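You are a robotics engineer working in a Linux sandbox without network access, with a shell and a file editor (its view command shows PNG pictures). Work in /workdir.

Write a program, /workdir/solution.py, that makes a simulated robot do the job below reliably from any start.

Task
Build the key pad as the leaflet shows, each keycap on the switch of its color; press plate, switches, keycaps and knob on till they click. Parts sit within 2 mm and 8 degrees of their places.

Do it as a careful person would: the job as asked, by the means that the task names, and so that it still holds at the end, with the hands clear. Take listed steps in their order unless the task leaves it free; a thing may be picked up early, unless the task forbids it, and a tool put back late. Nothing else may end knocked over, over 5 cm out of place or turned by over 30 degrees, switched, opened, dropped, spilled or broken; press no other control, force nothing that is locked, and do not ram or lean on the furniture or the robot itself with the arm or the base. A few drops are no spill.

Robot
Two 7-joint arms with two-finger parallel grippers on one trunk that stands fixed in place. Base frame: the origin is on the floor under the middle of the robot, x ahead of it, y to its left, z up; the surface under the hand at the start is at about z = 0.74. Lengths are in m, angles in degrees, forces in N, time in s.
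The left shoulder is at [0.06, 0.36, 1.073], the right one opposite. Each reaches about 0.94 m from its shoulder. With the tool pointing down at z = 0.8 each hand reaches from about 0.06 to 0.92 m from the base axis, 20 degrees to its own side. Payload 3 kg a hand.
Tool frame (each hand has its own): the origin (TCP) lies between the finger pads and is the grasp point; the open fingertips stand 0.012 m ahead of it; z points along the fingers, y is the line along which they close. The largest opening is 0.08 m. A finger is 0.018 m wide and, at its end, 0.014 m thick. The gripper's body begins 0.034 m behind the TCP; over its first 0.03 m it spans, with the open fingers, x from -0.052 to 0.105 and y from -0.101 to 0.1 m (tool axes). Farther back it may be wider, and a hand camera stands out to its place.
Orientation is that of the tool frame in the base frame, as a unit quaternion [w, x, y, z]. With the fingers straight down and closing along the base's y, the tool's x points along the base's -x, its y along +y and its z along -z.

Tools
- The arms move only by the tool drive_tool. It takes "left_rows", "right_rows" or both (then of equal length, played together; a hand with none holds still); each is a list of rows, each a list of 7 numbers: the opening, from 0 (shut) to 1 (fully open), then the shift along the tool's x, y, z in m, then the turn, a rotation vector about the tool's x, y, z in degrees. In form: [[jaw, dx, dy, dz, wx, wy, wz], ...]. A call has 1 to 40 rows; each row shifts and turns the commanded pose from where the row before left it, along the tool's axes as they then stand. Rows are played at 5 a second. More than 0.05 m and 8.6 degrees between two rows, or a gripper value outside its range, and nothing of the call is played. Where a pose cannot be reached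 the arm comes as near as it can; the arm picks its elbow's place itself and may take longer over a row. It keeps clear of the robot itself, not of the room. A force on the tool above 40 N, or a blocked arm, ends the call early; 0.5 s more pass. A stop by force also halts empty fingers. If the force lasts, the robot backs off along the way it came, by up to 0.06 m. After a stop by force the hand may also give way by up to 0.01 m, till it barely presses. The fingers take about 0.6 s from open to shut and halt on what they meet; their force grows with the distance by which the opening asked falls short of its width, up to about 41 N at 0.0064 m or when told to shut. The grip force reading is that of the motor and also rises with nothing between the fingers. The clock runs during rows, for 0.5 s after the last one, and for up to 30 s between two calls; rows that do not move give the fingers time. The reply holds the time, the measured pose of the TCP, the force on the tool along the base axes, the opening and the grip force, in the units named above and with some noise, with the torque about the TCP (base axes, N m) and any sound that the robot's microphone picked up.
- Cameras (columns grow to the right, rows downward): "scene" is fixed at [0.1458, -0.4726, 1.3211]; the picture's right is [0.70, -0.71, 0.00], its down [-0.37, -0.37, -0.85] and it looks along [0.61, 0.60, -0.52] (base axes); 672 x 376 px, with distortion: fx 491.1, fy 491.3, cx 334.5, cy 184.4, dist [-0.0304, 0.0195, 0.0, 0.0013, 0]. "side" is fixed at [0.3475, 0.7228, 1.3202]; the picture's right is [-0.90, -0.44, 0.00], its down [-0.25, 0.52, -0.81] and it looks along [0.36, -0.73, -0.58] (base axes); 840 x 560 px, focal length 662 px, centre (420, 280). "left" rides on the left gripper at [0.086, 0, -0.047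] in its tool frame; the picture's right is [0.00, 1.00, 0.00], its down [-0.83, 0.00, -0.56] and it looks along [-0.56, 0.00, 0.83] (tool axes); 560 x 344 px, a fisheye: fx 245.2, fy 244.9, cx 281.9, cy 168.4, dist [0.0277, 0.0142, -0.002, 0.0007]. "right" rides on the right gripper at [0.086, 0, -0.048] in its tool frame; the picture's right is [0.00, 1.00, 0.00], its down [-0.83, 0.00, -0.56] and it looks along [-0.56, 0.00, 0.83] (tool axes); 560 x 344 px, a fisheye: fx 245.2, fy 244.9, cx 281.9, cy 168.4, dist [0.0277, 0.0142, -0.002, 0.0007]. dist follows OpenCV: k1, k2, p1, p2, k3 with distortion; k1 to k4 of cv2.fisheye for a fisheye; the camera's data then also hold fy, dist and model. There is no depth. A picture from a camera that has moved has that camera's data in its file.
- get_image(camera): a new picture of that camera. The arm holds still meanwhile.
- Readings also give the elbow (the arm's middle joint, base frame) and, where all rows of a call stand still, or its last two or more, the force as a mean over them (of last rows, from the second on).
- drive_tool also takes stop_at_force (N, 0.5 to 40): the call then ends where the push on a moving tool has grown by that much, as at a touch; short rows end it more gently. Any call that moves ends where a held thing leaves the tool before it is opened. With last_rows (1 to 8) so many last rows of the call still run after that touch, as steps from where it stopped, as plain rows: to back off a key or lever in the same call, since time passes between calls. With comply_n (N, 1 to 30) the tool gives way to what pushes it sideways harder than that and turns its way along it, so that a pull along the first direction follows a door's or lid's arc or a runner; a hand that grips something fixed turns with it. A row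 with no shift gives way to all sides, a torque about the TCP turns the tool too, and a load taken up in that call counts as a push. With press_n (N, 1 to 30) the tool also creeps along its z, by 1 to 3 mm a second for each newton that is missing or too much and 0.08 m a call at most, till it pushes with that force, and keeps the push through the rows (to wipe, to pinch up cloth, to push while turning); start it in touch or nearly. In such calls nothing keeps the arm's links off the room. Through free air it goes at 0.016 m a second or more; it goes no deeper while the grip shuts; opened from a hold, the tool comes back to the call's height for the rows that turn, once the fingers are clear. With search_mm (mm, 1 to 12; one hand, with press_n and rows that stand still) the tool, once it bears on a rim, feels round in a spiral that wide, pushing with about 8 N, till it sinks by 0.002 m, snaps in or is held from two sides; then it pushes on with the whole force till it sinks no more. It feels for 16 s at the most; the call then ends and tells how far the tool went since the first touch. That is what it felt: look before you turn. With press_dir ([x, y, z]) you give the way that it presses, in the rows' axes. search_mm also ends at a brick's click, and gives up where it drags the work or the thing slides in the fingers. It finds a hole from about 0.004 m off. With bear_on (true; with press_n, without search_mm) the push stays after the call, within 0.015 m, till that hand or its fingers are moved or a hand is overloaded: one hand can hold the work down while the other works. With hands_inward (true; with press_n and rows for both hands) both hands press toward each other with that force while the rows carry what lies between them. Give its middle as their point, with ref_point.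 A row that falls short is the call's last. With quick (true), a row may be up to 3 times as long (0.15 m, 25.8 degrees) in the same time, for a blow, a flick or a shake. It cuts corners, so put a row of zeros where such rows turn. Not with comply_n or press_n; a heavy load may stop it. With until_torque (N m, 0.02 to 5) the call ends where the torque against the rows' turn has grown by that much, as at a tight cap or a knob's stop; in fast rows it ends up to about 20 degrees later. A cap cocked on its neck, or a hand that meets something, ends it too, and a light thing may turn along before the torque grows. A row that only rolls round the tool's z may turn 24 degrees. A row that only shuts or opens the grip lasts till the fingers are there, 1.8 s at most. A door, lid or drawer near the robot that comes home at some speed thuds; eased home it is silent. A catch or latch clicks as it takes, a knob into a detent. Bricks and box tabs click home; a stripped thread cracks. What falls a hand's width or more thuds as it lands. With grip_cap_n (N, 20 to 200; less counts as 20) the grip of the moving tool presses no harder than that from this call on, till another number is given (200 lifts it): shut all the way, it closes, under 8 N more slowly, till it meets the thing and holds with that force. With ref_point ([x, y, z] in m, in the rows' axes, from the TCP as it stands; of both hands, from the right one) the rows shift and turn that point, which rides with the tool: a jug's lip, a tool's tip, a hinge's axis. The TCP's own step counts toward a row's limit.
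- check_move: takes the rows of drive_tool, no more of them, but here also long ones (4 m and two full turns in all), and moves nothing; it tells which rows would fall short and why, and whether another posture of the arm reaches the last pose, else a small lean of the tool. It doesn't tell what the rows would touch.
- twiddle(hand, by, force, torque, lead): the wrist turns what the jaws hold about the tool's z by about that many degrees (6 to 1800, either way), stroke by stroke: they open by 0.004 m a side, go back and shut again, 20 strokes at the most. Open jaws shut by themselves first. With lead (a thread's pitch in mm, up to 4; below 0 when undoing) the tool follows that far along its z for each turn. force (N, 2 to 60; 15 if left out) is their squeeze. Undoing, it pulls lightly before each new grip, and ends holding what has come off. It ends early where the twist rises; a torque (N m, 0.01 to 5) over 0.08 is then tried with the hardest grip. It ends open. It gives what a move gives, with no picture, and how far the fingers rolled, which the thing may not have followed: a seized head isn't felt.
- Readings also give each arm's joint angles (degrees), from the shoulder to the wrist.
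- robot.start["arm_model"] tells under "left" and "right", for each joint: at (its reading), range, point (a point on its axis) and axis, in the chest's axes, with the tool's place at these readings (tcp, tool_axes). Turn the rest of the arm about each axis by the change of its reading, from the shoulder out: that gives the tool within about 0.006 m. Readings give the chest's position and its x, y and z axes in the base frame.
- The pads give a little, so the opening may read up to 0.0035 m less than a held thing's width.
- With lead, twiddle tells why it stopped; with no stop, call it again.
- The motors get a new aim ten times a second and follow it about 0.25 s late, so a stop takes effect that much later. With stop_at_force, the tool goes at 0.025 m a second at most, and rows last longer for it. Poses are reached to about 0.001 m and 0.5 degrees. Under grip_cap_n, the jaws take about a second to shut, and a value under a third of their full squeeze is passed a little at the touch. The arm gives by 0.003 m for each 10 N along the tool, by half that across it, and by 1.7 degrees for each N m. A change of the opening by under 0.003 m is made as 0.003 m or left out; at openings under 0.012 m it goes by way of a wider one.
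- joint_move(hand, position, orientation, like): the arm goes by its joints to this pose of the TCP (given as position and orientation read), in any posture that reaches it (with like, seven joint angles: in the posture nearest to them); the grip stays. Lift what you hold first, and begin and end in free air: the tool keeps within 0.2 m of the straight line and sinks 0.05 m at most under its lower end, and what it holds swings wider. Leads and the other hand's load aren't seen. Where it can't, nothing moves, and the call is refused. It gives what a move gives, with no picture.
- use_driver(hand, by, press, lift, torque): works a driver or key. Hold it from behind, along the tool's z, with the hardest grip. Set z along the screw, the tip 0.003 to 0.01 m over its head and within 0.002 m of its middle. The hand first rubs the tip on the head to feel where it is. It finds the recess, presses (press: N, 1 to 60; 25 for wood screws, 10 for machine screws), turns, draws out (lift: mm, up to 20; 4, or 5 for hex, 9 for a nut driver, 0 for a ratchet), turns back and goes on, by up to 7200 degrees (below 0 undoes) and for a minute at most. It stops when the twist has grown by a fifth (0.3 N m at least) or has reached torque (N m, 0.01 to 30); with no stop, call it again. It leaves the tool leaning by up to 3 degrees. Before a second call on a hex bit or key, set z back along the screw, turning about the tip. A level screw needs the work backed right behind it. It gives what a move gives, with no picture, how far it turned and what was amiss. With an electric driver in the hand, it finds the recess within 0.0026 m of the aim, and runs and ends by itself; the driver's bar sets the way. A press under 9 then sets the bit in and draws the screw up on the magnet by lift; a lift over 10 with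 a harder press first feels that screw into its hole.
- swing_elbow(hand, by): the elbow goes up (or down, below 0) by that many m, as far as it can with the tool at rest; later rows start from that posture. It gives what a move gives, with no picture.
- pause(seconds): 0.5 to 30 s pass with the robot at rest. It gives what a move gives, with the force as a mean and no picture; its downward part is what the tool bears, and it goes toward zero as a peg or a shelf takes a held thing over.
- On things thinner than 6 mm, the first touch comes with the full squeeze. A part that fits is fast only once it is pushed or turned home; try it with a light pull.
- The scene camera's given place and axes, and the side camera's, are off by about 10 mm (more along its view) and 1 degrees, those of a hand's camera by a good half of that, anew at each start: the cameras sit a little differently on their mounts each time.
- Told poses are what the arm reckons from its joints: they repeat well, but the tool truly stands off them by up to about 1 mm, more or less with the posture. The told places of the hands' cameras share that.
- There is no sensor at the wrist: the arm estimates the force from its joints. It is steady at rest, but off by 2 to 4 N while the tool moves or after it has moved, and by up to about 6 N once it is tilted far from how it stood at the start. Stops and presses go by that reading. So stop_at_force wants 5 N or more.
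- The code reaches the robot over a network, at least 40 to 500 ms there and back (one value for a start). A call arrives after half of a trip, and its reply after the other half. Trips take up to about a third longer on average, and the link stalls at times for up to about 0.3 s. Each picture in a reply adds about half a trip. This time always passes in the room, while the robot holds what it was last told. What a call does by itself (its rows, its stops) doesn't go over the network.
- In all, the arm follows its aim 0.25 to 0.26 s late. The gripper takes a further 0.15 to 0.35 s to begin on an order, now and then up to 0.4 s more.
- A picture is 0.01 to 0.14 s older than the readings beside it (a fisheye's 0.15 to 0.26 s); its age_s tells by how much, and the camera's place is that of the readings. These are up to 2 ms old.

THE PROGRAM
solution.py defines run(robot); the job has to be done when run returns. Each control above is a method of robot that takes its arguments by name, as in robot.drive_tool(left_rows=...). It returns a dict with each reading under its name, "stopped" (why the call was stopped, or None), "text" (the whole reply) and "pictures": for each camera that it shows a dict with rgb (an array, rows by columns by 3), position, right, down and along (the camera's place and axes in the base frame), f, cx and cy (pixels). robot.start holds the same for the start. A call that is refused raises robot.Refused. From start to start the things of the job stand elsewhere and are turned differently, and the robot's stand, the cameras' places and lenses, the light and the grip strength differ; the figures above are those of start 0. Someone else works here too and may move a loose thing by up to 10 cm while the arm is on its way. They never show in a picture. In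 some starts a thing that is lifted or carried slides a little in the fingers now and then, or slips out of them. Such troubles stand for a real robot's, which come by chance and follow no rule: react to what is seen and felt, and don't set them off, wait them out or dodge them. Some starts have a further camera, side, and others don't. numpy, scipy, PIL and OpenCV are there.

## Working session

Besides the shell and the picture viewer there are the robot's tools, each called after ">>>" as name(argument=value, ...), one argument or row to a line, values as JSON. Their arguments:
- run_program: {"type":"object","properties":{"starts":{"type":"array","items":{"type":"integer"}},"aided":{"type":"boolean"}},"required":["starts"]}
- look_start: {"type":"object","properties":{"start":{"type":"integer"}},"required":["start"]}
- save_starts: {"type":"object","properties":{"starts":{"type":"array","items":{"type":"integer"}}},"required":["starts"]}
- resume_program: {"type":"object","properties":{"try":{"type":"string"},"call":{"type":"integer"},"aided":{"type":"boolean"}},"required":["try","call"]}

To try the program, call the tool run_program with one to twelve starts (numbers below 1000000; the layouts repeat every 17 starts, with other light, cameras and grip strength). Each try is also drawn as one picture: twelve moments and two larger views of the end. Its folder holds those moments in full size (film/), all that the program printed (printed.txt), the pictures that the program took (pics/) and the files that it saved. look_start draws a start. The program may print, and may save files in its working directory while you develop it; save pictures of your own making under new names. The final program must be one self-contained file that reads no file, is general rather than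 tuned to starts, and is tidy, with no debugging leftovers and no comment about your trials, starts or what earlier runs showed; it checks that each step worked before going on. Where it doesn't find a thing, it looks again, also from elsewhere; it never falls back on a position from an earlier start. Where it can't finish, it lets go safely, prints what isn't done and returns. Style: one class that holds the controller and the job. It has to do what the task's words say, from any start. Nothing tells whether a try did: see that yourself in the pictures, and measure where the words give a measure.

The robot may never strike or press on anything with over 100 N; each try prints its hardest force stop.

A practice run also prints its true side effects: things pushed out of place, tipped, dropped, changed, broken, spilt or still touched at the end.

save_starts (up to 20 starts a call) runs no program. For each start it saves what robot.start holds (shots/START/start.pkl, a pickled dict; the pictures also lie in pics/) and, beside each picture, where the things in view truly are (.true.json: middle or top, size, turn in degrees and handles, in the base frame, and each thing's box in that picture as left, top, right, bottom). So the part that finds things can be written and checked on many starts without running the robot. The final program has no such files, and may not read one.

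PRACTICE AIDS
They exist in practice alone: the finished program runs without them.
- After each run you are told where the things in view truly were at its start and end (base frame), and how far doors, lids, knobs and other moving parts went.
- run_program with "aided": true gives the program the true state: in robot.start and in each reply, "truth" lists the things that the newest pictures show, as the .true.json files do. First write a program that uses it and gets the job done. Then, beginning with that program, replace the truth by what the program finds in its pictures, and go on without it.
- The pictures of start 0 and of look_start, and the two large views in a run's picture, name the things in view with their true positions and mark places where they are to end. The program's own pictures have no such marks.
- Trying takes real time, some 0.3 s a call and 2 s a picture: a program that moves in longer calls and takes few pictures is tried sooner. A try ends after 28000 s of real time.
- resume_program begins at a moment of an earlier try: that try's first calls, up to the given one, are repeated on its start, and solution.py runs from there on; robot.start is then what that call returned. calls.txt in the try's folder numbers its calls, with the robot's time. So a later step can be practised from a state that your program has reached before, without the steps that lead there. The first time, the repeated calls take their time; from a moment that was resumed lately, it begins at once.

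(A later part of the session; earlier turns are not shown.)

```bash
cd /workdir; cat src/a_geom.py src/b_search.py
```

```text
"""Builds the key pad: circuit board, plate, six switches, six keycaps and the knob.

Lengths are in metres; angles are in degrees unless they are parts of a rotation vector.
A body's frame has z up and its origin in the middle of its underside; for the board and
the plate it lies in the top face, with x toward the knob.
"""
from collections import Counter
from copy import copy
from itertools import product
from types import SimpleNamespace as Record

import cv2
import numpy as np
from scipy.signal import fftconvolve
from scipy.spatial.transform import Rotation

MM = 1e-3
UP = np.array([0.0, 0.0, 1.0])
TOOL_DOWN = np.diag([-1.0, 1.0, -1.0])

# The kit.
KEYS = np.array([[x, y, 0] for y in (15, -15) for x in (-39, -13, 13)]) * MM
SHAFT = np.array([46, 0, 0]) * MM
POSTS = np.array([[x, y, 0] for x in (-59, 59) for y in (-22, 22)]) * MM
# Stacked tapers: (width at the foot, width at the top, z of the foot, z of the top), in mm.
TAPERS = {"switch": [(15.6, 15.6, 5.0, 6.0), (14.8, 12.4, 6.0, 11.0)],
          "keycap": [(18.0, 18.0, 0.0, 5.0), (18.0, 14.5, 5.0, 9.9)]}
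# The switch's black housing and its white stem, likewise.
HOUSING, STEM = (12.6, 13.8, 0.0, 5.0), (4.4, 4.4, 11.0, 15.0)
HEART = {"switch": 8 * MM, "keycap": 5 * MM, "knob": 8.2 * MM}
# The colours: lowest hue, highest hue, least saturation.
HUES = {"red": (-25, 11, 0.22), "orange": (11, 35, 0.31), "yellow": (35, 75, 0.31), "green": (85, 165, 0.28),
        "blue": (200, 248, 0.18), "purple": (248, 330, 0.14)}
# In mm: the base's length, width, height and fillet; the width and height of the brass on its posts,
# bare and with the board on; the knob's top radius, height and side radius; a tray's size.
BASE_SHAPE = (146.0, 73.9, 14.5, 5.7)
FLANGE, COLLAR = (11.3, 17.8), (8.0, 20.0)
KNOB_SHAPE = (10.3, 16.0, 10.4)
TRAY_SHAPE = (209.2, 179.2, 9.2)
TABLE = 0.74
LEAFLET_LEAN = np.radians(30)

# Where to look for things: the middle of the table, the span round it and the step.
ROOM = (np.array([0.68, 0, TABLE]), (0.36, 0.6), 3 * MM)
LEVELS = {"leaflet": 0, "base": 0, "board": 15 * MM, "plate": 19 * MM}

# For each kind of part, in mm: its width between the fingers; the z of its widest place; how far
# beyond that the fingertips may go when it is to be fitted; the z of its seat over the base's
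# underside; how high over the seat it is clear of it; and how high over it it has found its way in.
FITS = {kind: Record(width=width * MM, waist=waist * MM, depths=np.array(depths) * MM, seat=seat * MM,
                     clear=clear * MM, caught=caught * MM)
        for kind, width, waist, depths, seat, clear, caught in (
            ("board", 58, -1, (3.6, 2.6, 1.6, -0.7), 20, 15, 1.7),
            ("plate", 58, -1.5, (4.5, 3.5, 2.5, -0.5), 25, 11, 3.2),
            ("switch", 15.6, 5.5, (-1.3,), 20, 7.5, 2.9),
            ("keycap", 18, 3.5, (1.4,), 31.6, 7, 2.6),
            ("knob", 20.8, 8, (2.0, 0.0, -3.0), 29, 14.5, 11.0))}

# The robot: fingertips beyond the TCP, widest opening, longest span from shoulder to wrist.
TIP = 12.3 * MM
OPENING = 0.08
PINCH = 16 * MM
SQUEEZE = 4.5 * MM
STRETCH = 0.702
LEANS = (-28, 46)
ROLL = 15
PARK = np.array([0.56, 0.52, 1.08])
# The most steps that are spent on one part.
PATIENCE = 30


# ---------------------------------------------------------------------------- geometry

def rot(axis, degrees):
    return Rotation.from_euler(axis, degrees, degrees=True).as_matrix()


def turn(vector):
    return Rotation.from_rotvec(vector).as_matrix()


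def turn_of(matrix):
    return Rotation.from_matrix(matrix).as_rotvec()


def yaw_of(matrix):
    return heading(matrix[:, 0])


def heading(way):
    return np.degrees(np.arctan2(way[1], way[0]))


def tilt_of(matrix):
    return np.degrees(np.arccos(np.clip(matrix[2, 2], -1, 1)))


def wrap(degrees, period=360):
    return (degrees + period / 2) % period - period / 2


def norm(v):
    return np.linalg.norm(v, axis=-1)


def unit(v):
    return v / (norm(v)[..., None] + 1e-12)


def body(kind, p, R=np.eye(3), colour=None):
    """A thing with a pose. Its load is what is fixed to it, given in its frame."""
    return Record(kind=kind, p=np.array(p, float), R=np.array(R, float), colour=colour, score=0.0, edges=0, load=[],
                  name=f"{colour} {kind}" if colour else kind)


def placed(thing, frame):
    """A copy of a body that is given in a frame, in the axes that the frame is given in."""
    return body(thing.kind, frame.p + frame.R @ thing.p, frame.R @ thing.R, thing.colour)


def relative(thing, frame):
    """A copy of a body, given in a frame."""
    return body(thing.kind, (thing.p - frame.p) @ frame.R, frame.R.T @ thing.R, thing.colour)


def raised(pose, height):
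    return body(pose.kind, pose.p + height * UP, pose.R, pose.colour)


def with_load(thing):
    return [thing] + [placed(part, thing) for part in thing.load]


def slab(x, y, z0, z1, at=(0, 0)):
    return (at[0] - x, at[1] - y, z0), (at[0] + x, at[1] + y, z1)


# The boxes (mm) that a body fills.
BULK = {"table": [slab(1500, 1500, -100, 0)],
        "tray": [slab(104.6, 89.6, 0, 4)] + [slab(2.3, 89.6, 0, 9.2, (s * 102.3, 0)) for s in (-1, 1)]
                + [slab(104.6, 2.3, 0, 9.2, (0, s * 87.3)) for s in (-1, 1)],
        "ribs": [slab(22.5, 3, 0, 13, at) for at in product((-48, 48), (-50, -29.5, 29.5, 50))],
        "base": [slab(73, 37, 0, 14.5)] + [slab(3, 3, 14.5, 29, post / MM) for post in POSTS],
        "board": [slab(66, 29, -2, 0), slab(7, 7, 0, 7, SHAFT / MM), slab(3, 3, 7, 21, SHAFT / MM)],
        "plate": [slab(66, 29, -3, 0)],
        "switch": [slab(7.8, 7.8, 0, 11), slab(2.2, 2.2, 11, 15)],
        "keycap": [slab(9, 9, 0, 9.9)],
        "knob": [slab(10.2, 10.2, 0, 16.5)]}


def box(frame, low, high):
    """A box given by two corners (mm) in a frame: its middle, its axes and its half sizes."""
    low, high = np.array(low) * MM, np.array(high) * MM
    return frame.p + frame.R @ ((low + high) / 2), frame.R, np.abs(high - low) / 2


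def boxes_of(*things):
    boxes = []
    for thing in things:
        if thing.kind == "leaflet":
            sheet = body("sheet", thing.p, thing.R @ turn([-LEAFLET_LEAN, 0, 0]))
            boxes += [box(sheet, (-215, -4, 0), (215, 10, 300)), box(sheet, (-215, 0, 0), (215, 110, 200))]
        else:
            boxes += [box(thing, *corners) for corners in BULK[thing.kind]]
    return boxes


def stack(boxes):
    return tuple(np.array(column) for column in zip(*boxes))


def hidden(eye, points, boxes):
    """Which points the boxes hide from the eye; a box that is only grazed hides nothing."""
    if not boxes:
        return np.zeros(len(points), bool)
    middles, R, half = stack(boxes)
    half, R = half[..., None] - 0.5 * MM, R.transpose(0, 2, 1)
    start, way = R @ (eye - middles)[..., None], R @ (points - eye).T + 1e-12
    a, b = (-half - start) / way, (half - start) / way
    enter, leave = np.minimum(a, b).max(1), np.maximum(a, b).min(1)
    return ((enter < leave) & (enter < 1 - MM / norm(points - eye)) & (leave > 0)).any(0)


def blinds(tool, opening):
    """The boxes of the gripper that stand in its camera's view."""
    g = opening / 2 / MM
    return [box(tool, *slab(33, 102, -100, -33))] + [
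        box(tool, (-w, s * (g + a), z0), (w, s * (g + b), z1)) for s in (-1, 1)
        for w, a, b, z0, z1 in ((10.5, 0, 15.5, -8.5, 13.5), (12.5, 5.5, 32, -40, -6))]


# ---------------------------------------------------------------------------- cameras

def make_view(picture):
    """A picture with its camera; 'light' is the picture in linear brightness."""
    u, _, vt = np.linalg.svd(np.array([picture["right"], picture["down"], picture["along"]], float).T)
    rgb = np.asarray(picture["rgb"], np.float32) / 255
    view = Record(told_p=np.array(picture["position"], float), told_R=u @ vt, rgb=rgb,
                  f=np.array([picture["f"], picture.get("fy", picture["f"])]),
                  c=np.array([picture["cx"], picture["cy"]]),
                  k=np.array(picture.get("dist", np.zeros(5)), float),
                  fisheye=picture.get("model") == "fisheye",
                  light=cv2.GaussianBlur(rgb ** 2.2, (0, 0), 0.6), blocks=[], features={})
    set_mount(view, np.zeros(6))
    return view


def set_mount(view, mount):
    """Corrects the camera's told place by a shift and a turn in its own axes."""
    view.p = view.told_p + view.told_R @ mount[:3]
    view.R = view.told_R @ turn(mount[3:])


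def project(view, points):
    q = (np.asarray(points) - view.p) @ view.R
    k = view.k
    if view.fisheye:
        r = np.hypot(q[..., 0], q[..., 1]) + 1e-12
        t = np.arctan2(r, q[..., 2])
        s = t * t
        flat = q[..., :2] * (t * (1 + s * (k[0] + s * (k[1] + s * (k[2] + s * k[3])))) / r)[..., None]
    else:
        depth = np.maximum(q[..., 2], 1e-3)
        x, y = np.clip(q[..., 0] / depth, -2, 2), np.clip(q[..., 1] / depth, -2, 2)
        s = x * x + y * y
        g = np.maximum(1 + s * (k[0] + s * (k[1] + s * k[4])), 0.8)
        flat = np.stack([x * g + 2 * k[2] * x * y + k[3] * (s + 2 * x * x),
                         y * g + k[2] * (s + 2 * y * y) + 2 * k[3] * x * y], -1)
    return flat * view.f + view.c


def in_picture(view, uv, margin=4):
    rows, cols = view.rgb.shape[:2]
    ok = (uv[..., 0] > margin) & (uv[..., 0] < cols - margin) & (uv[..., 1] > margin) & (uv[..., 1] < rows - margin)
    if view.fisheye:
        ok &= norm((uv - view.c) / view.f) < 1.12 - margin / view.f[0]
    return ok


def sample(image, uv):
    """The image's values at an array of pixel positions, rows by columns by 2."""
    return cv2.remap(image, uv.astype(np.float32), None, cv2.INTER_CUBIC, borderMode=cv2.BORDER_REPLICATE)


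# ---------------------------------------------------------------------------- fitting edges

def square(middle, width, depth, z, count, share=0.7):
    """Points along the sides of a level rectangle (mm), with their outward normals."""
    points, normals = [], []
    for n, a, b in (((1, 0), width, depth), ((-1, 0), width, depth), ((0, 1), depth, width), ((0, -1), depth, width)):
        along = np.linspace(-share, share, count)[:, None] * b / 2 * np.array([-n[1], n[0], 0])
        points.append(middle + (along + np.array([n[0] * a / 2, n[1] * a / 2, z])) * MM)
        normals.append(np.tile([n[0], n[1], 0.0], (count, 1)))
    return np.vstack(points), np.vstack(normals)


def ring(middle, radius, z, count):
    a = np.arange(count) * 2 * np.pi / count
    normals = np.c_[np.cos(a), np.sin(a), 0 * a]
    return middle + (radius * normals + z * UP) * MM, normals


def join(pieces):
    return tuple(np.concatenate(column) for column in zip(*pieces))


def level_edges(points, normals, keep=slice(None)):
    """Level edges as (points, tangents, the way out of the body)."""
    return points[keep], np.cross(UP, normals)[keep], normals[keep]


def taper_corners(foot, top, z0, z1):
    signs = np.array([[1, -1], [1, 1], [-1, 1], [-1, -1]]) / 2
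    return np.r_[np.c_[signs * foot, [z0] * 4], np.c_[signs * top, [z1] * 4]] * MM


def taper_outline(eye, corners, count=7):
    """The edges of a square taper that lie on its outline as seen from the eye."""
    low, high = corners[:4], corners[4:]
    sides = unit(np.cross(np.roll(low, -1, 0) - low, high - low))
    edges = []
    for i in range(4):
        j = (i + 1) % 4
        edges += [(low[i], low[j], sides[i], -UP), (high[i], high[j], sides[i], UP),
                  (low[j], high[j], sides[i], sides[j])]
    pieces = [(np.zeros((0, 3)),) * 3]
    for a, b, n1, n2 in edges:
        if (n1 @ (eye - a) > 0) != (n2 @ (eye - a) > 0) and norm(b - a) > 2.5 * MM:
            steps = np.linspace(0.15, 0.85, count) if norm(b - a) > 9 * MM else np.linspace(0.3, 0.7, 3)
            points = a + steps[:, None] * (b - a)
            pieces.append((points, np.tile(unit(b - a), (len(steps), 1)), np.tile(n1 + n2, (len(steps), 1))))
    return join(pieces)


def edges_of(thing, view):
    """The edges of a body that a view shows well, by cue: {cue: (points, tangents, ways out)}."""
    eye = (view.p - thing.p) @ thing.R

    def away(points, normals):
        return ((eye - points) * normals).sum(1) < 0

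    if thing.kind == "plate":
        filled = [part.p for part in thing.load if part.kind != "board"]
        holes = [square(middle, size, size, 0, 4, 0.6) for middle, size in zip([*KEYS, SHAFT], [14.3] * 6 + [14.7])
                 if all(norm((middle - p)[:2]) > 5 * MM for p in filled)]
        points, normals = join([square(0 * UP, 132, 58, 0, 20, 0.9)] + [(p, -n) for p, n in holes])
        return {"any": level_edges(points, normals, away(points, normals))}
    if thing.kind == "board":
        middles = KEYS * [0.996, 0.994, 0] - [0.15 * MM, 0, 0]
        return {"line": level_edges(*join([square(k, 11.93, 11.93, 0.4, 4, 0.6) for k in middles]))}
    if thing.kind == "base":
        length, width, height, fillet = BASE_SHAPE
        brass, level = COLLAR if thing.load else FLANGE
        points, normals = square(0 * UP, length - 2 * fillet, width - 2 * fillet, height - fillet, 24, 0.85)
        beyond = away(points, normals)
        graze = np.cross(np.cross(UP, normals), points - eye)
        points = points + unit(graze) * np.sign((graze * normals).sum(1))[:, None] * fillet * MM
        rings, out = join([ring(post, brass / 2, level, 20) for post in POSTS])
        behind = (unit((rings - eye) * [1, 1, 0]) * out).sum(1) > 0.6
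        return {"dark": level_edges(points, normals, beyond),
                "brass": level_edges(rings, out, ~behind)}
    if thing.kind == "tray":
        points, normals = square(0 * UP, *TRAY_SHAPE, 24, 0.88)
        return {"grey": level_edges(points, normals, away(points, normals))}
    if thing.kind == "leaflet":
        points, normals = square(np.array([0, 148.5, 0]) * MM, 420, 297, 0, 40, 0.96)
        sheet = turn([np.pi / 2 - LEAFLET_LEAN, 0, 0]).T
        return {"grey": tuple(column @ sheet for column in level_edges(points, normals, points[:, 1] < 0.1))}
    if thing.kind == "knob":
        radius, height, side = KNOB_SHAPE
        pieces, reach = [], np.hypot(*eye[:2])
        for z, faces in ((0.5, eye[2] < 0), (height, eye[2] > height * MM)):
            rim = level_edges(*ring(0 * UP, radius, z, 40))
            behind = away(rim[0], rim[2])
            # The near half of a rim shows only where the knob lies on its side.
            keep = behind if faces else ~behind & (tilt_of(thing.R) % 135 > 45)
            pieces.append(tuple(column[keep] for column in rim))
        if reach > 2 * side * MM:
            for sign in (-1, 1):
                a = np.arctan2(eye[1], eye[0]) + sign * np.arccos(side * MM / reach)
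                out = np.tile([np.cos(a), np.sin(a), 0], (6, 1))
                pieces.append(((out * side + np.outer(np.linspace(4, 14, 6), UP)) * MM, np.tile(UP, (6, 1)), out))
        return {"any": join(pieces)}
    tapers = [taper_corners(*taper) for taper in TAPERS[thing.kind]]
    hulls = [cv2.convexHull(project(view, corners @ thing.R.T + thing.p).astype(np.float32)) for corners in tapers]
    pieces, frame = [], body("frame", 0 * UP)
    for corners, other in zip(tapers, hulls[::-1]):
        edges = taper_outline(eye, corners)
        uv = project(view, edges[0] @ thing.R.T + thing.p)
        keep = np.array([cv2.pointPolygonTest(other, (float(u), float(v)), True) < 0.1 for u, v in uv], bool)
        if thing.kind == "switch":
            keep &= ~hidden(eye, edges[0], [box(frame, *slab(3.7, 3.7, 10, 16.5)), box(frame, *slab(7.6, 7.6, -1, 5))])
        pieces.append(tuple(column[keep] for column in edges))
    return {"colour": join(pieces)}


def painted(view, colour):
    """The saturation of those pixels that have the hue of a colour."""
    if colour not in view.features:
        hue, vivid, value = cv2.split(cv2.cvtColor(cv2.GaussianBlur(view.rgb, (0, 0), 0.7), cv2.COLOR_RGB2HSV))
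        low, high, _ = HUES[colour]
        view.features[colour] = ((hue - low) % 360 < high - low) * np.maximum(vivid - 0.012 / (value + 1e-3), 0)
    return view.features[colour]


def inner_colour(thing, view):
    """The colour that a switch or keycap has in a view, as a unit vector."""
    z = TAPERS[thing.kind][-1][3]
    points = np.vstack([ring(0 * UP, 5, z, 12)[0], ring(0 * UP, 6, z - 4, 12)[0]])
    uv = project(view, points @ thing.R.T + thing.p)[None]
    weights = np.maximum(sample(painted(view, thing.colour), uv)[0], 0.01) ** 2
    return unit(weights @ unit(np.maximum(sample(view.light, uv)[0], 1e-5)))


def find_edges(view, uv, normals, cue, reach, colour=None):
    """Searches along each normal for the edge; gives its offset (px) and how clear it is (0 to 1)."""
    steps = np.arange(-reach - 2.5, reach + 2.51, 0.25)
    across = np.c_[-normals[:, 1], normals[:, 0]][:, None]
    line = uv[:, None] + steps[None, :, None] * normals[:, None]
    light = np.maximum(sum(sample(view.light, line + o * across) for o in (-0.9, 0, 0.9)) / 3, 0)
    if cue == "colour" and reach <= 2:
        value = np.einsum("nsc,nc->ns", light, unit(light[:, 2:9].mean(1) - light[:, -9:-2].mean(1)))
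    elif cue in ("colour", "brass"):
        light = np.sqrt(light)
        colour = unit(np.sqrt([1.0, 0.45, 0.06] if cue == "brass" else colour))
        outside = unit(light[:, -5:].mean(1) + 0.05)
        apart = colour - outside * (outside @ colour)[:, None]
        value = np.einsum("nsc,nc->ns", light, apart / np.maximum(norm(apart), 0.15)[:, None])
    elif cue == "grey":
        value = light[..., 0] - light[..., 1] * (light[:, -5:, 0].sum(1) / (light[:, -5:, 1].sum(1) + 1e-6))[:, None]
        if reach > 2:
            value *= light[..., 1].mean(1, keepdims=True) / (light[..., 1] + 0.01)
    else:
        value = light.mean(2)
    if cue == "line":
        strength = value[:, 10:-10] - (value[:, :-20] + value[:, 20:]) / 2
    else:
        strength = (value[:, :-8] - value[:, 8:])[:, 6:-6]
        strength = {"dark": -strength, "any": np.abs(strength)}.get(cue, strength)
    offsets, rows = steps[10:-10], np.arange(len(uv))
    best = np.clip((strength * (1 - 0.4 * (offsets / reach) ** 2)).argmax(1), 1, len(offsets) - 2)
    for _ in range(3):
        best = np.clip(best + (strength[rows, best + 1] > strength[rows, best]).astype(int)
                       - (strength[rows, best - 1] > strength[rows, best]), 1, len(offsets) - 2)
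    a, b, c = (strength[rows, best + d] for d in (-1, 0, 1))
    shift = np.clip(0.5 * (a - c) / np.minimum(a - 2 * b + c, -1e-9), -1, 1)
    level = light.mean(2)[rows, best + 10]
    clear = np.clip(b / ({"any": 0.12, "grey": 0.1, "colour": 0.2, "brass": 0.2}.get(cue, 0.3) * level + 0.003) - 0.15, 0, 1)
    return offsets[best] + 0.25 * shift, clear * (b >= np.maximum(a, c))


def observe(thing, view, reach, others=()):
    """Matches the edges of a body and of what lies on it in a view: (points of the body, normals, pixels, weights)."""
    pieces = [(np.zeros((0, 3)), np.zeros((0, 2)), np.zeros((0, 2)), np.zeros(0))]
    parts = with_load(thing)
    for part in [thing] + [part for part in parts[1:] if part.kind in TAPERS or thing.kind == "base"]:
        blocks = view.blocks + boxes_of(*(other for other in [*parts, *others] if other is not part))
        for cue, (points, tangents, ways) in edges_of(part, view).items():
            world = points @ part.R.T + part.p
            uv = project(view, world)
            keep = in_picture(view, uv) & ~hidden(view.p, world, blocks)
            if not keep.any():
                continue
            world, uv = world[keep], uv[keep]
            tangents = project(view, world + tangents[keep] @ part.R.T * 1e-4) - uv
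            normals = unit(np.c_[tangents[:, 1], -tangents[:, 0]])
            normals *= np.sign(((project(view, world + ways[keep] @ part.R.T * 1e-4) - uv) * normals).sum(1))[:, None]
            colour = inner_colour(part, view) if cue == "colour" else None
            offsets, clear = find_edges(view, uv, normals, cue, reach, colour)
            pieces.append(((world - thing.p) @ thing.R, normals, uv + offsets[:, None] * normals, clear))
    return join(pieces)


def fit(things, views, slack, others=(), reaches=(5, 3, 2, 1.5), mount=None):
    """Moves bodies until their edges lie on those in the views.

    slack says how far the first poses may be off: x, y, z in mm, then degrees about these
    axes. The others may hide edges. A mount that is given is refined along with the poses.
    Each body gets a score: the share of its visible edges that were found where they belong.
    """
    own = np.r_[np.array(slack[:3]) * MM, np.radians(slack[3:])]
    sigma = np.r_[np.tile(own, len(things)), np.r_[[8 * MM] * 3, [0.015] * 3] * (mount is not None)] + 1e-7
    total = np.r_[np.zeros(6 * len(things)), np.zeros(6) if mount is None else mount]
    for reach in reaches:
        matches = [(i, view, observe(thing, view, reach, others)) for i, thing in enumerate(things) for view in views]
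        for _ in range(4):
            hessian, slope = np.diag(sigma ** -2), total / sigma ** 2
            found, seen = np.zeros(len(things)), np.zeros(len(things))
            for i, view, (points, normals, pixels, clear) in matches:
                arms = points @ things[i].R.T
                world = arms + things[i].p
                uv, *near = project(view, world + 1e-5 * np.eye(4, 3, -1)[:, None])
                error = ((uv - pixels) * normals).sum(1)
                pull = ((near - uv) * normals).sum(2).T * 1e5
                rows = np.zeros((len(error), len(total)))
                rows[:, 6 * i:6 * i + 6] = np.c_[pull, np.cross(arms, pull)]
                rows[:, -6:] = -np.c_[pull @ view.told_R, np.cross(world - view.p, pull) @ view.R]
                weight = clear / (1 + (error / (0.3 * reach)) ** 2) / (0.35 * reach) ** 2
                hessian += rows.T @ (rows * weight[:, None])
                slope += rows.T @ (weight * error)
                found[i] += ((np.abs(error) < 0.8) & (clear > 0.2)).sum()
                seen[i] += len(error)
            step = -sigma * np.linalg.solve(hessian * np.outer(sigma, sigma), slope * sigma)
            total += step
            for i, (thing, change) in enumerate(zip(things, step[:-6].reshape(-1, 6))):
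                thing.p, thing.R = thing.p + change[:3], turn(change[3:]) @ thing.R
                thing.score, thing.edges = found[i] / max(seen[i], 8), int(found[i])
            if mount is not None:
                mount[:] = total[-6:]
                for view in views:
                    set_mount(view, mount)


# ---------------------------------------------------------------------------- searching the table

def feature(view, name):
    """A picture of one quality, on a scale on which steps compare across lighting."""
    if name not in view.features:
        red, green, blue = np.log(cv2.GaussianBlur(view.light, (0, 0), 0.8) + 0.01).transpose(2, 0, 1)
        shade = np.log(view.light.mean(2) + 0.01)
        view.features.update(shade=shade, greenish=green - red, warm=cv2.dilate(red - blue, np.ones((3, 3))),
                             vivid=np.ptp([red, green, blue], axis=0),
                             lines=cv2.dilate(shade, np.ones((3, 3))))
    return view.features[name]


def on_leaflet(points):
    """Points of the pad (mm) where the leaflet's view from above shows them, in the leaflet's frame."""
    across, up = 100 + 0.92 * points[:, 0] / MM, 46 + 0.92 * points[:, 1] / MM
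    return np.c_[across, up * np.sin(LEAFLET_LEAN), up * np.cos(LEAFLET_LEAN)] * MM


def probes_of(kind):
    """What marks a body: a list of (feature, step, points where it is higher, points where it is lower)."""
    def border(width, depth, count, gap, z=0):
        points, normals = square(0 * UP, width, depth, z, count, 0.75)
        return points - normals * gap * MM, points + normals * gap * MM

    if kind == "plate":
        holes = np.vstack([KEYS, SHAFT])
        return [("shade", 0.7, np.vstack([holes + [13 * MM, 0, 0], holes - [13 * MM, 0, 0]]), np.vstack([holes, holes])),
                ("shade", 0.3, *border(132, 58, 3, 5))]
    if kind == "board":
        lines, ways = join([square(key, 12, 12, 0, 1, 0) for key in KEYS])
        encoder, out = square(SHAFT, 8, 8, 6, 1, 0)
        return [("lines", 0.6, lines, lines + ways * 7 * MM), ("lines", 0.6, lines, lines - ways * 6 * MM),
                ("lines", 0.6, encoder, encoder * [1, 1, 0] + out * [12 * MM, 15 * MM, 0])]
    if kind == "base":
        beside = np.vstack([POSTS * [0.7, 1, 1], POSTS * [1, 0, 1]]) + 14 * MM * UP
        return [("shade", 0.6, *border(146, 74, 4, 6, 12)[::-1]),
                ("warm", 0.7, np.tile(POSTS, (2, 1)) + 18 * MM * UP, beside)]
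    if kind == "tray":
        return [("greenish", 0.15, *border(*TRAY_SHAPE[:2], 6, 7, 8)[::-1])]
    frame = border(140, 68, 3, 0)[0]
    return [("shade", 0.7, on_leaflet(border(140, 68, 3, 9)[1]), on_leaflet(frame)),
            ("vivid", 0.6, on_leaflet(KEYS), on_leaflet(KEYS * [0, 1, 0] + [36 * MM, 0, 0])),
            ("vivid", 0.6, on_leaflet(KEYS), on_leaflet(KEYS * [1, 0, 0]))]


def search(kind, view, middle, span, cell, count=1):
    """The best matches of a level body whose origin lies within 'span' of a point, at its height."""
    probes = probes_of(kind)
    pad = int(max(norm(points).max() for probe in probes for points in probe[2:]) / cell) + 2
    nx, ny = (2 * np.array(span) / cell).astype(int) + 1
    corner = np.array(middle) - [*span, 0]
    grid = np.dstack([*np.meshgrid(np.arange(-pad, nx + pad), np.arange(-pad, ny + pad), indexing="ij"),
                      np.zeros((nx + 2 * pad, ny + 2 * pad))]) * cell + corner
    maps = {}

    def shifted(name, point):
        level = round(point[2] / (2 * MM))
        if (name, level) not in maps:
            uv = project(view, grid + level * 2 * MM * UP)
            maps[name, level] = np.where(in_picture(view, uv), sample(feature(view, name), uv), np.nan)
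        i, j = np.round(point[:2] / cell).astype(int) + pad
        return maps[name, level][i:i + nx, j:j + ny]

    best, yaws = np.full((nx, ny), -1.0), np.zeros((nx, ny))
    for yaw in range(0, 180 if kind in ("base", "tray") else 360, 4):
        R, score = rot("z", yaw), 1.0
        for name, step, highs, lows in probes:
            total = sum(np.fmax(np.tanh((shifted(name, a) - shifted(name, b)) / step), -0.2)
                        for a, b in zip(highs @ R.T, lows @ R.T))
            score = score * np.maximum(total / len(highs), 0)
        yaws[score > best], best = yaw, np.maximum(best, score)
    found = []
    for _ in range(count):
        i, j = np.unravel_index(cv2.GaussianBlur(best, (0, 0), 0.8).argmax(), best.shape)
        found.append(body(kind, corner + [i * cell, j * cell, 0], rot("z", yaws[i, j])))
        found[-1].score = best[i, j] ** (1 / len(probes))
        cv2.circle(best, (int(j), int(i)), int((0.12 if kind == "tray" else 0.04) / cell), 0, -1)
    return found


def colours_on(leaflet, view):
    """The colours of the keys in the leaflet's view from above, or None if they aren't plain to see."""
    colours = []
    for key in KEYS:
        uv = project(view, on_leaflet(ring(key, 3, 0, 8)[0]) @ leaflet.R.T + leaflet.p)
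        shares = {colour: np.median(sample(painted(view, colour), uv[None])) for colour in HUES}
        colours += [colour for colour in HUES if shares[colour] > 0.2 and in_picture(view, uv).all()]
    return colours if sorted(colours) == sorted(HUES) else None
```

```bash
cd /workdir; ./mk.sh dev/x20.py; cat src/c_parts.py src/d_space.py
```

```text
1963 solution.py


# ---------------------------------------------------------------------------- small parts

def heart(part):
    return part.p + part.R[:, 2] * HEART[part.kind]


def lay_out(view, middle, span, cell, others, below=0):
    """The pixels that show a level square round a point, and which of them see on to a depth below it."""
    steps = np.arange(-round(span / cell), round(span / cell) + 1) * cell
    grid = middle + np.dstack([*np.meshgrid(steps, steps), np.zeros((len(steps),) * 2)])
    uv, few = project(view, grid), grid[::3, ::3]
    few = few + (few - view.p) * below / (view.p[2] - middle[2])
    behind = hidden(view.p, few.reshape(-1, 3), view.blocks + boxes_of(*others)).reshape(few.shape[:2])
    sight = in_picture(view, uv) & ~behind.repeat(3, 0).repeat(3, 1)[:len(steps), :len(steps)]
    return uv, sight & (grid[..., 2] < view.p[2] - 0.45 * norm(grid - view.p))


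def evidence(view, colour, uv, close=False):
    """What speaks for a part: its colour (-1 to 1); for the knob, edges with twice their angle as the phase.

    In a close look the colour is judged by how the middle stands out from its surroundings.
    """
    if colour:
        vivid, least, weight = sample(painted(view, colour), uv), HUES[colour][2], 1
        if close:
            rim = norm(np.dstack(np.indices(vivid.shape)) / len(vivid) - 0.5)
            inside, outside = np.percentile(vivid[rim < 0.13], 65), np.percentile(vivid[abs(rim - 0.3) < 0.05], 65)
            least, weight = min(least + 0.03, (inside + outside) / 2), np.clip((inside - outside) / 0.15, 0, 1)
        return np.clip((vivid - least) * 24, -1, 1) * weight
    gy, gx = np.gradient(sample(feature(view, "shade"), uv))
    tensor = cv2.GaussianBlur(np.dstack([gx * gx - gy * gy, 2 * gx * gy, gx * gx + gy * gy]), (0, 0), 0.7)
    plain = np.clip(-np.max([evidence(view, name, uv) for name in HUES], 0), 0, 1)
    return (tensor[..., 0] + 1j * tensor[..., 1]) / (tensor[..., 2] + 0.04 ** 2) * cv2.erode(plain, np.ones((3, 3)))


def correlate(image, kernel):
    return fftconvolve(image, kernel[::-1, ::-1].conj(), "same").real


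def spots(colour, layouts, cell, least):
    """Where the views agree on a patch of a colour, or on the knob's top: a list of (cell, strength)."""
    steps = np.arange(-round(13 * MM / cell), round(13 * MM / cell) + 1) * cell / MM
    offsets = steps + 1j * steps[:, None]
    kernel = np.exp(-(np.abs(offsets) / 7.5) ** 3 if colour
                    else 2j * np.angle(offsets) - (np.abs(offsets) - KNOB_SHAPE[0]) ** 2)
    kernel /= np.abs(kernel).sum()
    total = sum(correlate(evidence(view, colour, uv) * sight, kernel) for view, uv, sight in layouts)
    seen = sum(correlate(sight * 1.0, np.abs(kernel)) for _, _, sight in layouts)
    score = (total + seen * bool(colour)) / (1 + bool(colour)) / np.maximum(seen, 1.7)
    found = []
    for _ in range(4):
        row, column = np.unravel_index(score.argmax(), score.shape)
        if score[row, column] > least:
            found.append((np.array([column, row]) - len(score) // 2, score[row, column]))
        cv2.circle(score, (int(column), int(row)), int(13 * MM / cell), 0, -1)
    return found


def sketch(part, view, shadow, size):
    """How a part shows in the evidence; shadow maps points to the cells of a square of that size."""
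    if part.kind == "knob":
        image = np.zeros((size, size), complex)
        points, tangents, _ = edges_of(part, view)["any"]
        if tilt_of(part.R) % 135 > 45:
            flutes, out = join([ring(0 * UP, KNOB_SHAPE[2], z, 24) for z in (5.5, 11)])
            flutes = flutes[out @ unit((view.p - part.p) @ part.R) > 0.5]
            points, tangents = np.vstack([points, flutes]), np.vstack([tangents, np.tile(UP, (len(flutes), 1))])
        a, b = (shadow(q @ part.R.T + part.p) for q in (points, points + tangents * MM))
        columns, rows = np.clip(np.round(a).astype(int), 0, size - 1).T
        image[rows, columns] = -np.exp(2j * np.arctan2(*(b - a).T[::-1])) * 10
        return image
    image, height = np.zeros((size, size), np.uint8), (view.p - part.p) @ part.R[:, 2] / MM
    layers = [(taper, 255) for taper in TAPERS[part.kind]] + [(HOUSING, 0), (STEM, 0)] * (part.kind == "switch")
    for taper, paint in sorted(layers, key=lambda layer: -max(layer[0][2] - height, height - layer[0][3])):
        blur = np.array([1, 1, 0, 0]) * (-1.2 if paint else 0.8)
        corners = shadow(taper_corners(*taper + blur) @ part.R.T + part.p)
        cv2.fillConvexPoly(image, cv2.convexHull(np.round(corners * 16).astype(np.int32)), paint, cv2.LINE_8, 4)
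    return image / 255


def looks_right(part, view):
    """Whether a view shows no colour on the knob, on a switch's stem and in a keycap's socket, but on a keycap's top."""
    def colours(radius, z):
        return sample(painted(view, part.colour), project(view, ring(0 * UP, radius, z, 12)[0] @ part.R.T + part.p)[None])

    if part.kind == "knob":
        return all(evidence(view, colour, project(view, heart(part))[None, None])[0, 0] < 0.5 for colour in HUES)
    if part.kind == "switch":
        return tilt_of(part.R) > 75 or colours(1, 14).min() < 0.8 * np.median(colours(5, 11))
    facing = unit(view.p - heart(part)) @ part.R[:, 2]
    *middle, rim = (colours(radius, TAPERS["keycap"][-1][3] * (facing > 0)) for radius in (0.7, 2, 3.2, 5.8))
    return abs(facing) < 0.5 or (np.min(middle) < 0.5 * np.percentile(rim, 25)) == (facing < 0)


def in_line(part, point, views):
    """Whether most views show a part in line with a point."""
    return np.mean([hidden(view.p, (2 * point - view.p)[None], boxes_of(part))[0] for view in views]) > 0.5


def hollow_end(knob, views):
    """Below 0 if the views show the knob's hole in its underside or none in its top, above 0 if the reverse."""
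    vote, circles = 0, np.array([ring(0 * UP, radius, 0, 12)[0] for radius in (1, 2.5, 6.3)])
    for view in views:
        facing = unit(view.p - heart(knob)) @ knob.R[:, 2]
        end = heart(knob) + np.sign(facing) * HEART["knob"] * knob.R[:, 2]
        shades = sample(feature(view, "shade"), project(view, end + circles @ knob.R.T))
        contrast = max(shades[2].min() - shades[:2].min(), shades[:2].max() - shades[2].max())
        vote += facing * (abs(facing) > 0.3) * np.clip(contrast - 0.2, -0.2, 0.4)
    return vote


def attitudes(tilts):
    """The ways a square part can lie at some tilts."""
    return [rot("z", yaw) @ rot("y", tilt) for tilt in tilts for yaw in range(0, 360 if tilt % 180 else 90, 15)]


def identify(colour, spot, views, others):
    """The part of a colour (the knob, if None) that best explains the views round a spot."""
    cell, half = 0.6 * MM, 50
    looks = []
    for view in views:
        uv, sight = lay_out(view, spot, half * cell, cell, others)
        if sight[half - 15:half + 16, half - 15:half + 16].mean() > 0.6:
            looks.append((view, evidence(view, colour, uv, True) * sight))
    looks = sorted(looks, key=lambda look: norm(look[0].p - spot))[:4]
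    if len(looks) < 2:
        return None
    shifts = np.array(list(product(range(-6, 7), range(-6, 7), range(-6, 7, 2)))) * MM

    def shadow(view, points):
        rays = points - view.p
        return (view.p + rays * ((spot[2] - view.p[2]) / rays[:, 2:]) - spot)[:, :2] / cell + half

    def place(kind, R):
        part, total = body(kind, spot - R[:, 2] * HEART[kind], R, colour), 0
        for view, image in looks:
            kernel = sketch(part, view, lambda points: shadow(view, points) - 20, 61)
            total = total + sample(correlate(image, kernel), shadow(view, spot + shifts)[None])[0]
        part.p, part.match = part.p + shifts[total.argmax()], total.max()
        return part

    def refine(part):
        fit([part], [view for view, _ in looks], (2, 2, 2, 10, 10, 10), others, (4, 3, 2, 1.5))
        sketches = np.array([sketch(part, view, lambda points: shadow(view, points), 2 * half + 1) for view, _ in looks])
        seen = sketches * [lay_out(view, spot, half * cell, cell, others, (spot - heart(part))[2])[1] for view, _ in looks]
        part.match = (seen.conj() * [image for _, image in looks]).real.sum()
        part.cover = part.match / max(np.abs(seen).sum(), 0.6 * np.abs(sketches).sum(), 1)
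        if np.mean([looks_right(part, view) for view, _ in looks]) < 0.5:
            part.match = part.cover = 0
        return part

    def merit(part):
        explained = part.match / max(1, *(other.match for other in tried)) if colour else part.cover / 2
        return explained + 0.5 * part.score + 0.06 * (tilt_of(part.R) < 20)

    tried, most = [], 0
    for tilts in ((0, 180), (30, 65, 100, 135)) if colour else ((0,), (90,)):
        for kind in TAPERS if colour else ["knob"]:
            placings = sorted((place(kind, R) for R in attitudes(tilts)), key=lambda part: -part.match)
            most = max(most, placings[0].match * bool(colour))
            rough = [next(part for part in placings if abs(tilt_of(part.R) - tilt) < 1) for tilt in tilts]
            tried += [refine(part) for part in rough if part.match > 0.6 * most or not tried]
        best = max(tried, key=merit)
        if best.score > 0.85 and best.cover > 0.8:
            break
    if not colour and hollow_end(best, [view for view, _ in looks]) > 0:
        best.p, best.R = 2 * heart(best) - best.p, best.R @ rot("y", 180)
    best.worth = best.score + best.cover
    return best


# ---------------------------------------------------------------------------- room to move

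# In mm: the gripper's body, its camera, the flange and the last link; the forearm with its bulge; the upper arm.
HAND_BULK = [((-46, -101, -110), (33, 101, -34)), ((33, -20, -46), (86, 20, -34)), ((-52, -20, -100), (106, 20, -46)),
             slab(50, 90, -150, -105), slab(50, 50, -270, -150)]
FOREARM_BULK = [((-390, -60, -62), (50, 60, 62)), ((-220, -130, -55), (50, 0, 55))]
UPPER_ARM_BULK = ((0, -110, -68), (380, 110, 68))


def finger_boxes(tool, narrow, wide):
    """The room that the fingers take between two openings."""
    a, b = narrow / 2 / MM, wide / 2 / MM
    return [box(tool, (-w, s * (a + inner), z0), (w, s * (b + outer), z1)) for s in (-1, 1)
            for w, inner, outer, z0, z1 in ((9, 0, 14, -8, TIP / MM), (11, 4, 30, -40, -6))]


def clearance(boxes, obstacles, far=30 * MM):
    """The least gap between some boxes and a stack of others, below 0 where they overlap."""
    (pa, Ra, ha), (pb, Rb, hb) = stack(boxes), obstacles
    outside = np.abs(np.einsum("nmi,mij->nmj", pa[:, None] - pb, Rb)) - hb
    i, j = np.nonzero(norm(np.maximum(outside, 0)) - norm(ha)[:, None] < far)
    if not len(i):
        return far
    a, b = Ra[i].transpose(0, 2, 1), Rb[j].transpose(0, 2, 1)
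    axes = np.concatenate([a, b, np.cross(a[:, :, None], b[:, None]).reshape(-1, 9, 3)], 1)
    size = norm(axes)
    apart = (np.abs(axes @ (pa[i] - pb[j])[..., None]) - np.abs(axes @ Ra[i]) @ ha[i][..., None]
             - np.abs(axes @ Rb[j]) @ hb[j][..., None])[..., 0]
    return min(far, np.where(size > 0.02, apart / np.maximum(size, 0.02), -1).max(1).min())


def pointing(yaw, lean=(0, 0, 0)):
    """The tool's axes: down, turned by yaw (at 0 its camera is toward the robot), then leant."""
    return turn(lean) @ rot("z", yaw) @ TOOL_DOWN


def yaw_and_lean(R):
    axis = np.cross(-UP, R[:, 2])
    lean = unit(axis) * np.arctan2(norm(axis), -R[2, 2])
    return yaw_of(turn(-lean) @ R @ TOOL_DOWN), lean


def describe_arm(name, start):
    """An arm's measures, and the place of its camera in the tool's frame."""
    model = start["arm_model"][name]
    points = np.array(model["point"])
    chest = np.array(start["chest position"])
    back = (points[4] - model["tcp"]) @ np.array(model["tool_axes"][2])
    twist = np.sort(np.array(model["range"][6]) * -np.sign(np.dot(model["axis"][6], model["tool_axes"][2])))
    return Record(name=name, shoulder=chest + points[1], upper=norm(points[3] - points[1]),
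                  fore=norm(points[4] - points[3]), length=-back, twist=twist,
                  offset=np.sqrt(norm(points[4] - model["tcp"]) ** 2 - back ** 2),
                  side=np.sign(points[1][1]), mount=np.zeros(6), level=None, jaw=1.0, held=None, view=None)


def is_too_far(arm, tool, stretch):
    return norm(tool.p - arm.length * tool.R[:, 2] - arm.shoulder) > stretch + arm.offset


def posture(arm, tool):
    """How the arm stands, elbow up, at a pose of the tool: stretch, bend of the wrist, twist of the last joint, links."""
    z = tool.R[:, 2]
    flange = tool.p - arm.length * z
    forearm = unit(flange - arm.shoulder)
    for _ in range(3):
        pivot = unit(np.cross(forearm, z))
        wrist = flange - arm.offset * np.cross(z, pivot)
        stretch = norm(wrist - arm.shoulder)
        line = (wrist - arm.shoulder) / stretch
        along = (stretch ** 2 + arm.upper ** 2 - arm.fore ** 2) / (2 * stretch)
        elbow = arm.shoulder + line * along + unit(UP - line * line[2]) * np.sqrt(max(arm.upper ** 2 - along ** 2, 0))
        forearm = unit(unit(wrist - elbow) - 0.2 * UP)
    middle = arm.twist.mean()
    twist = middle + wrap(-np.degrees(np.arctan2(*(pivot @ tool.R)[:2])) - middle)
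    upper = unit(elbow - arm.shoulder)
    outward = unit(np.cross(UP, line))
    links = [box(body("link", wrist, np.array([forearm, pivot * arm.side, np.cross(forearm, pivot)]).T), *corners)
             for corners in FOREARM_BULK]
    links.append(box(body("link", arm.shoulder, np.array([upper, outward, np.cross(upper, outward)]).T), *UPPER_ARM_BULK))
    return Record(stretch=stretch, bend=np.cross(forearm, z) @ outward, twist=twist, links=links, elbow=elbow)


def between(arm, a, b, shift, angle):
    """Poses from one to another in bounded steps, turning the way that the last joint allows."""
    (yaw_a, lean_a), (yaw_b, lean_b) = yaw_and_lean(a.R), yaw_and_lean(b.R)
    twist = posture(arm, b).twist - posture(arm, a).twist
    swing = twist + wrap(yaw_b - yaw_a - twist)
    count = int(max(norm(b.p - a.p) / shift, np.hypot(swing, np.degrees(norm(lean_b - lean_a))) / angle)) + 1
    return [body("tool", a.p + s * (b.p - a.p), pointing(yaw_a + s * swing, lean_a + s * (lean_b - lean_a)))
            for s in np.arange(1, count + 1) / count]


def lowest(boxes):
    middles, R, half = stack(boxes)
    return (middles[:, 2] - (np.abs(R[:, 2]) * half).sum(1)).min()


def rightings(held):
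    """The leans of the tool about its closing line, those first at which what it holds is most upright."""
    return sorted(range(LEANS[0], LEANS[1] + 1, 2), key=lambda lean: tilt_of(TOOL_DOWN @ rot("y", lean) @ held.R))


def grips_of(part):
    """The ways to take a part, with their costs. With a square grip it can be put into its seat."""
    sizes, large, upright = FITS[part.kind], part.kind not in HEART, tilt_of(part.R) < 25
    swings = range(0, 360, 180 if large else 15 if part.kind == "knob" else 90)
    shifts = (0, 12, -12, 25, -25, 38, -38) if large else (0, 2, -2, 4, -4, 7, -7)
    skews = (0, 6, -6, 12, -12, 18, -18) if large and upright else (0, 18, -18, 35, -35) if part.kind in TAPERS else (0,)
    loose = sizes.depths[1:] if large else sizes.depths if upright else np.array([2.5, 1, -0.6]) * MM
    if upright and part.kind == "switch":
        loose = [3.3 * MM, *loose]
    grips = []
    for swing, skew, lean in product(swings, skews, (0, -8, 8, -15, 15, -22, 22, 26, 30, 38, *LEANS)):
        R = part.R @ rot("z", swing) @ TOOL_DOWN
        slant = 0 if upright else np.degrees(np.arcsin(abs(R[2, 1])))
        if slant > (8 if part.kind == "knob" else 46):
            continue
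        R = (R if upright else pointing(heading(R[:, 1]) - 90)) @ rot("x" if large else "z", skew) @ rot("y", lean)
        up = part.R[:, 2] @ R
        pitch = np.degrees(np.arctan2(up[0], -up[2]))
        cost = (abs(skew) + slant) / 4 + (abs(lean) / 12 if upright else max(pitch - LEANS[1], LEANS[0] - pitch, 0) / 2)
        width = sizes.width * (1 if part.kind == "knob" else np.abs(R[:, 1] @ part.R) @ [1, 1, 0.8 * (not large)])
        ahead, aside, tips = R[:, 2], (part.R if large else R)[:, 0], part.p + part.R[:, 2] * sizes.waist
        if large:
            tips = tips + ahead * abs(ahead @ part.R[:, 1]) * sizes.width / 2
        elif upright:
            # Leaning fingers grip with their lowest corner, so that has to come toward the part's middle.
            ahead, aside, slope = -part.R[:, 2], np.cross(R[:, 1], -part.R[:, 2]), R[:, 2] - up[2] * part.R[:, 2]
            tips = tips + 9 * MM * (slope - norm(slope) * ahead)
        exact = sizes.depths if upright and lean == skew == 0 else []
        for (rank, depth), shift in product([*enumerate(exact), *enumerate(loose, len(exact))], shifts):
            grips.append(Record(p=tips + ahead * depth + aside * shift * MM - TIP * R[:, 2], R=R, span=width,
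                                width=min(sizes.width, width), middle=sizes.waist * UP,
                                deeper=large * (sizes.depths[0] - depth), square=rank < len(exact) and abs(shift) != 7,
                                awkward=not large and (skew != 0 or upright and abs(lean) > 15),
                                cost=cost + rank * (1 + abs(lean) / 8) + abs(shift) / (15 if large else 2)))
    for swing, lean in product(range(0, 360, 90), (0, -15, 15) if part.kind == "board" else ()):
        R, middle = part.R @ rot("z", swing) @ TOOL_DOWN @ rot("y", lean), SHAFT + 4 * MM * UP
        grips.append(Record(p=part.p + part.R @ middle + R[:, 2] * ((2 - abs(lean) / 7) * MM - TIP), R=R, width=14 * MM,
                            span=14 * MM, middle=middle, deeper=0, square=False, awkward=False, cost=abs(lean) / 5))
    return grips


def gripped(part, tool, middle):
    """A part in the tool's frame, once the fingers have centred a point of it and turned its sides their way."""
    held = relative(part, tool)
    centred = (held.p + held.R @ middle) * [1, 0, 1]
    if part.kind != "knob":
        side = max((sign * axis for axis in held.R.T[:2] for sign in (1, -1)), key=lambda axis: axis[1])
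        held.R = turn(unit(np.cross(side, [0, 1, 0])) * np.arccos(min(side[1], 1))) @ held.R
    held.p = centred - held.R @ middle
    return held
```

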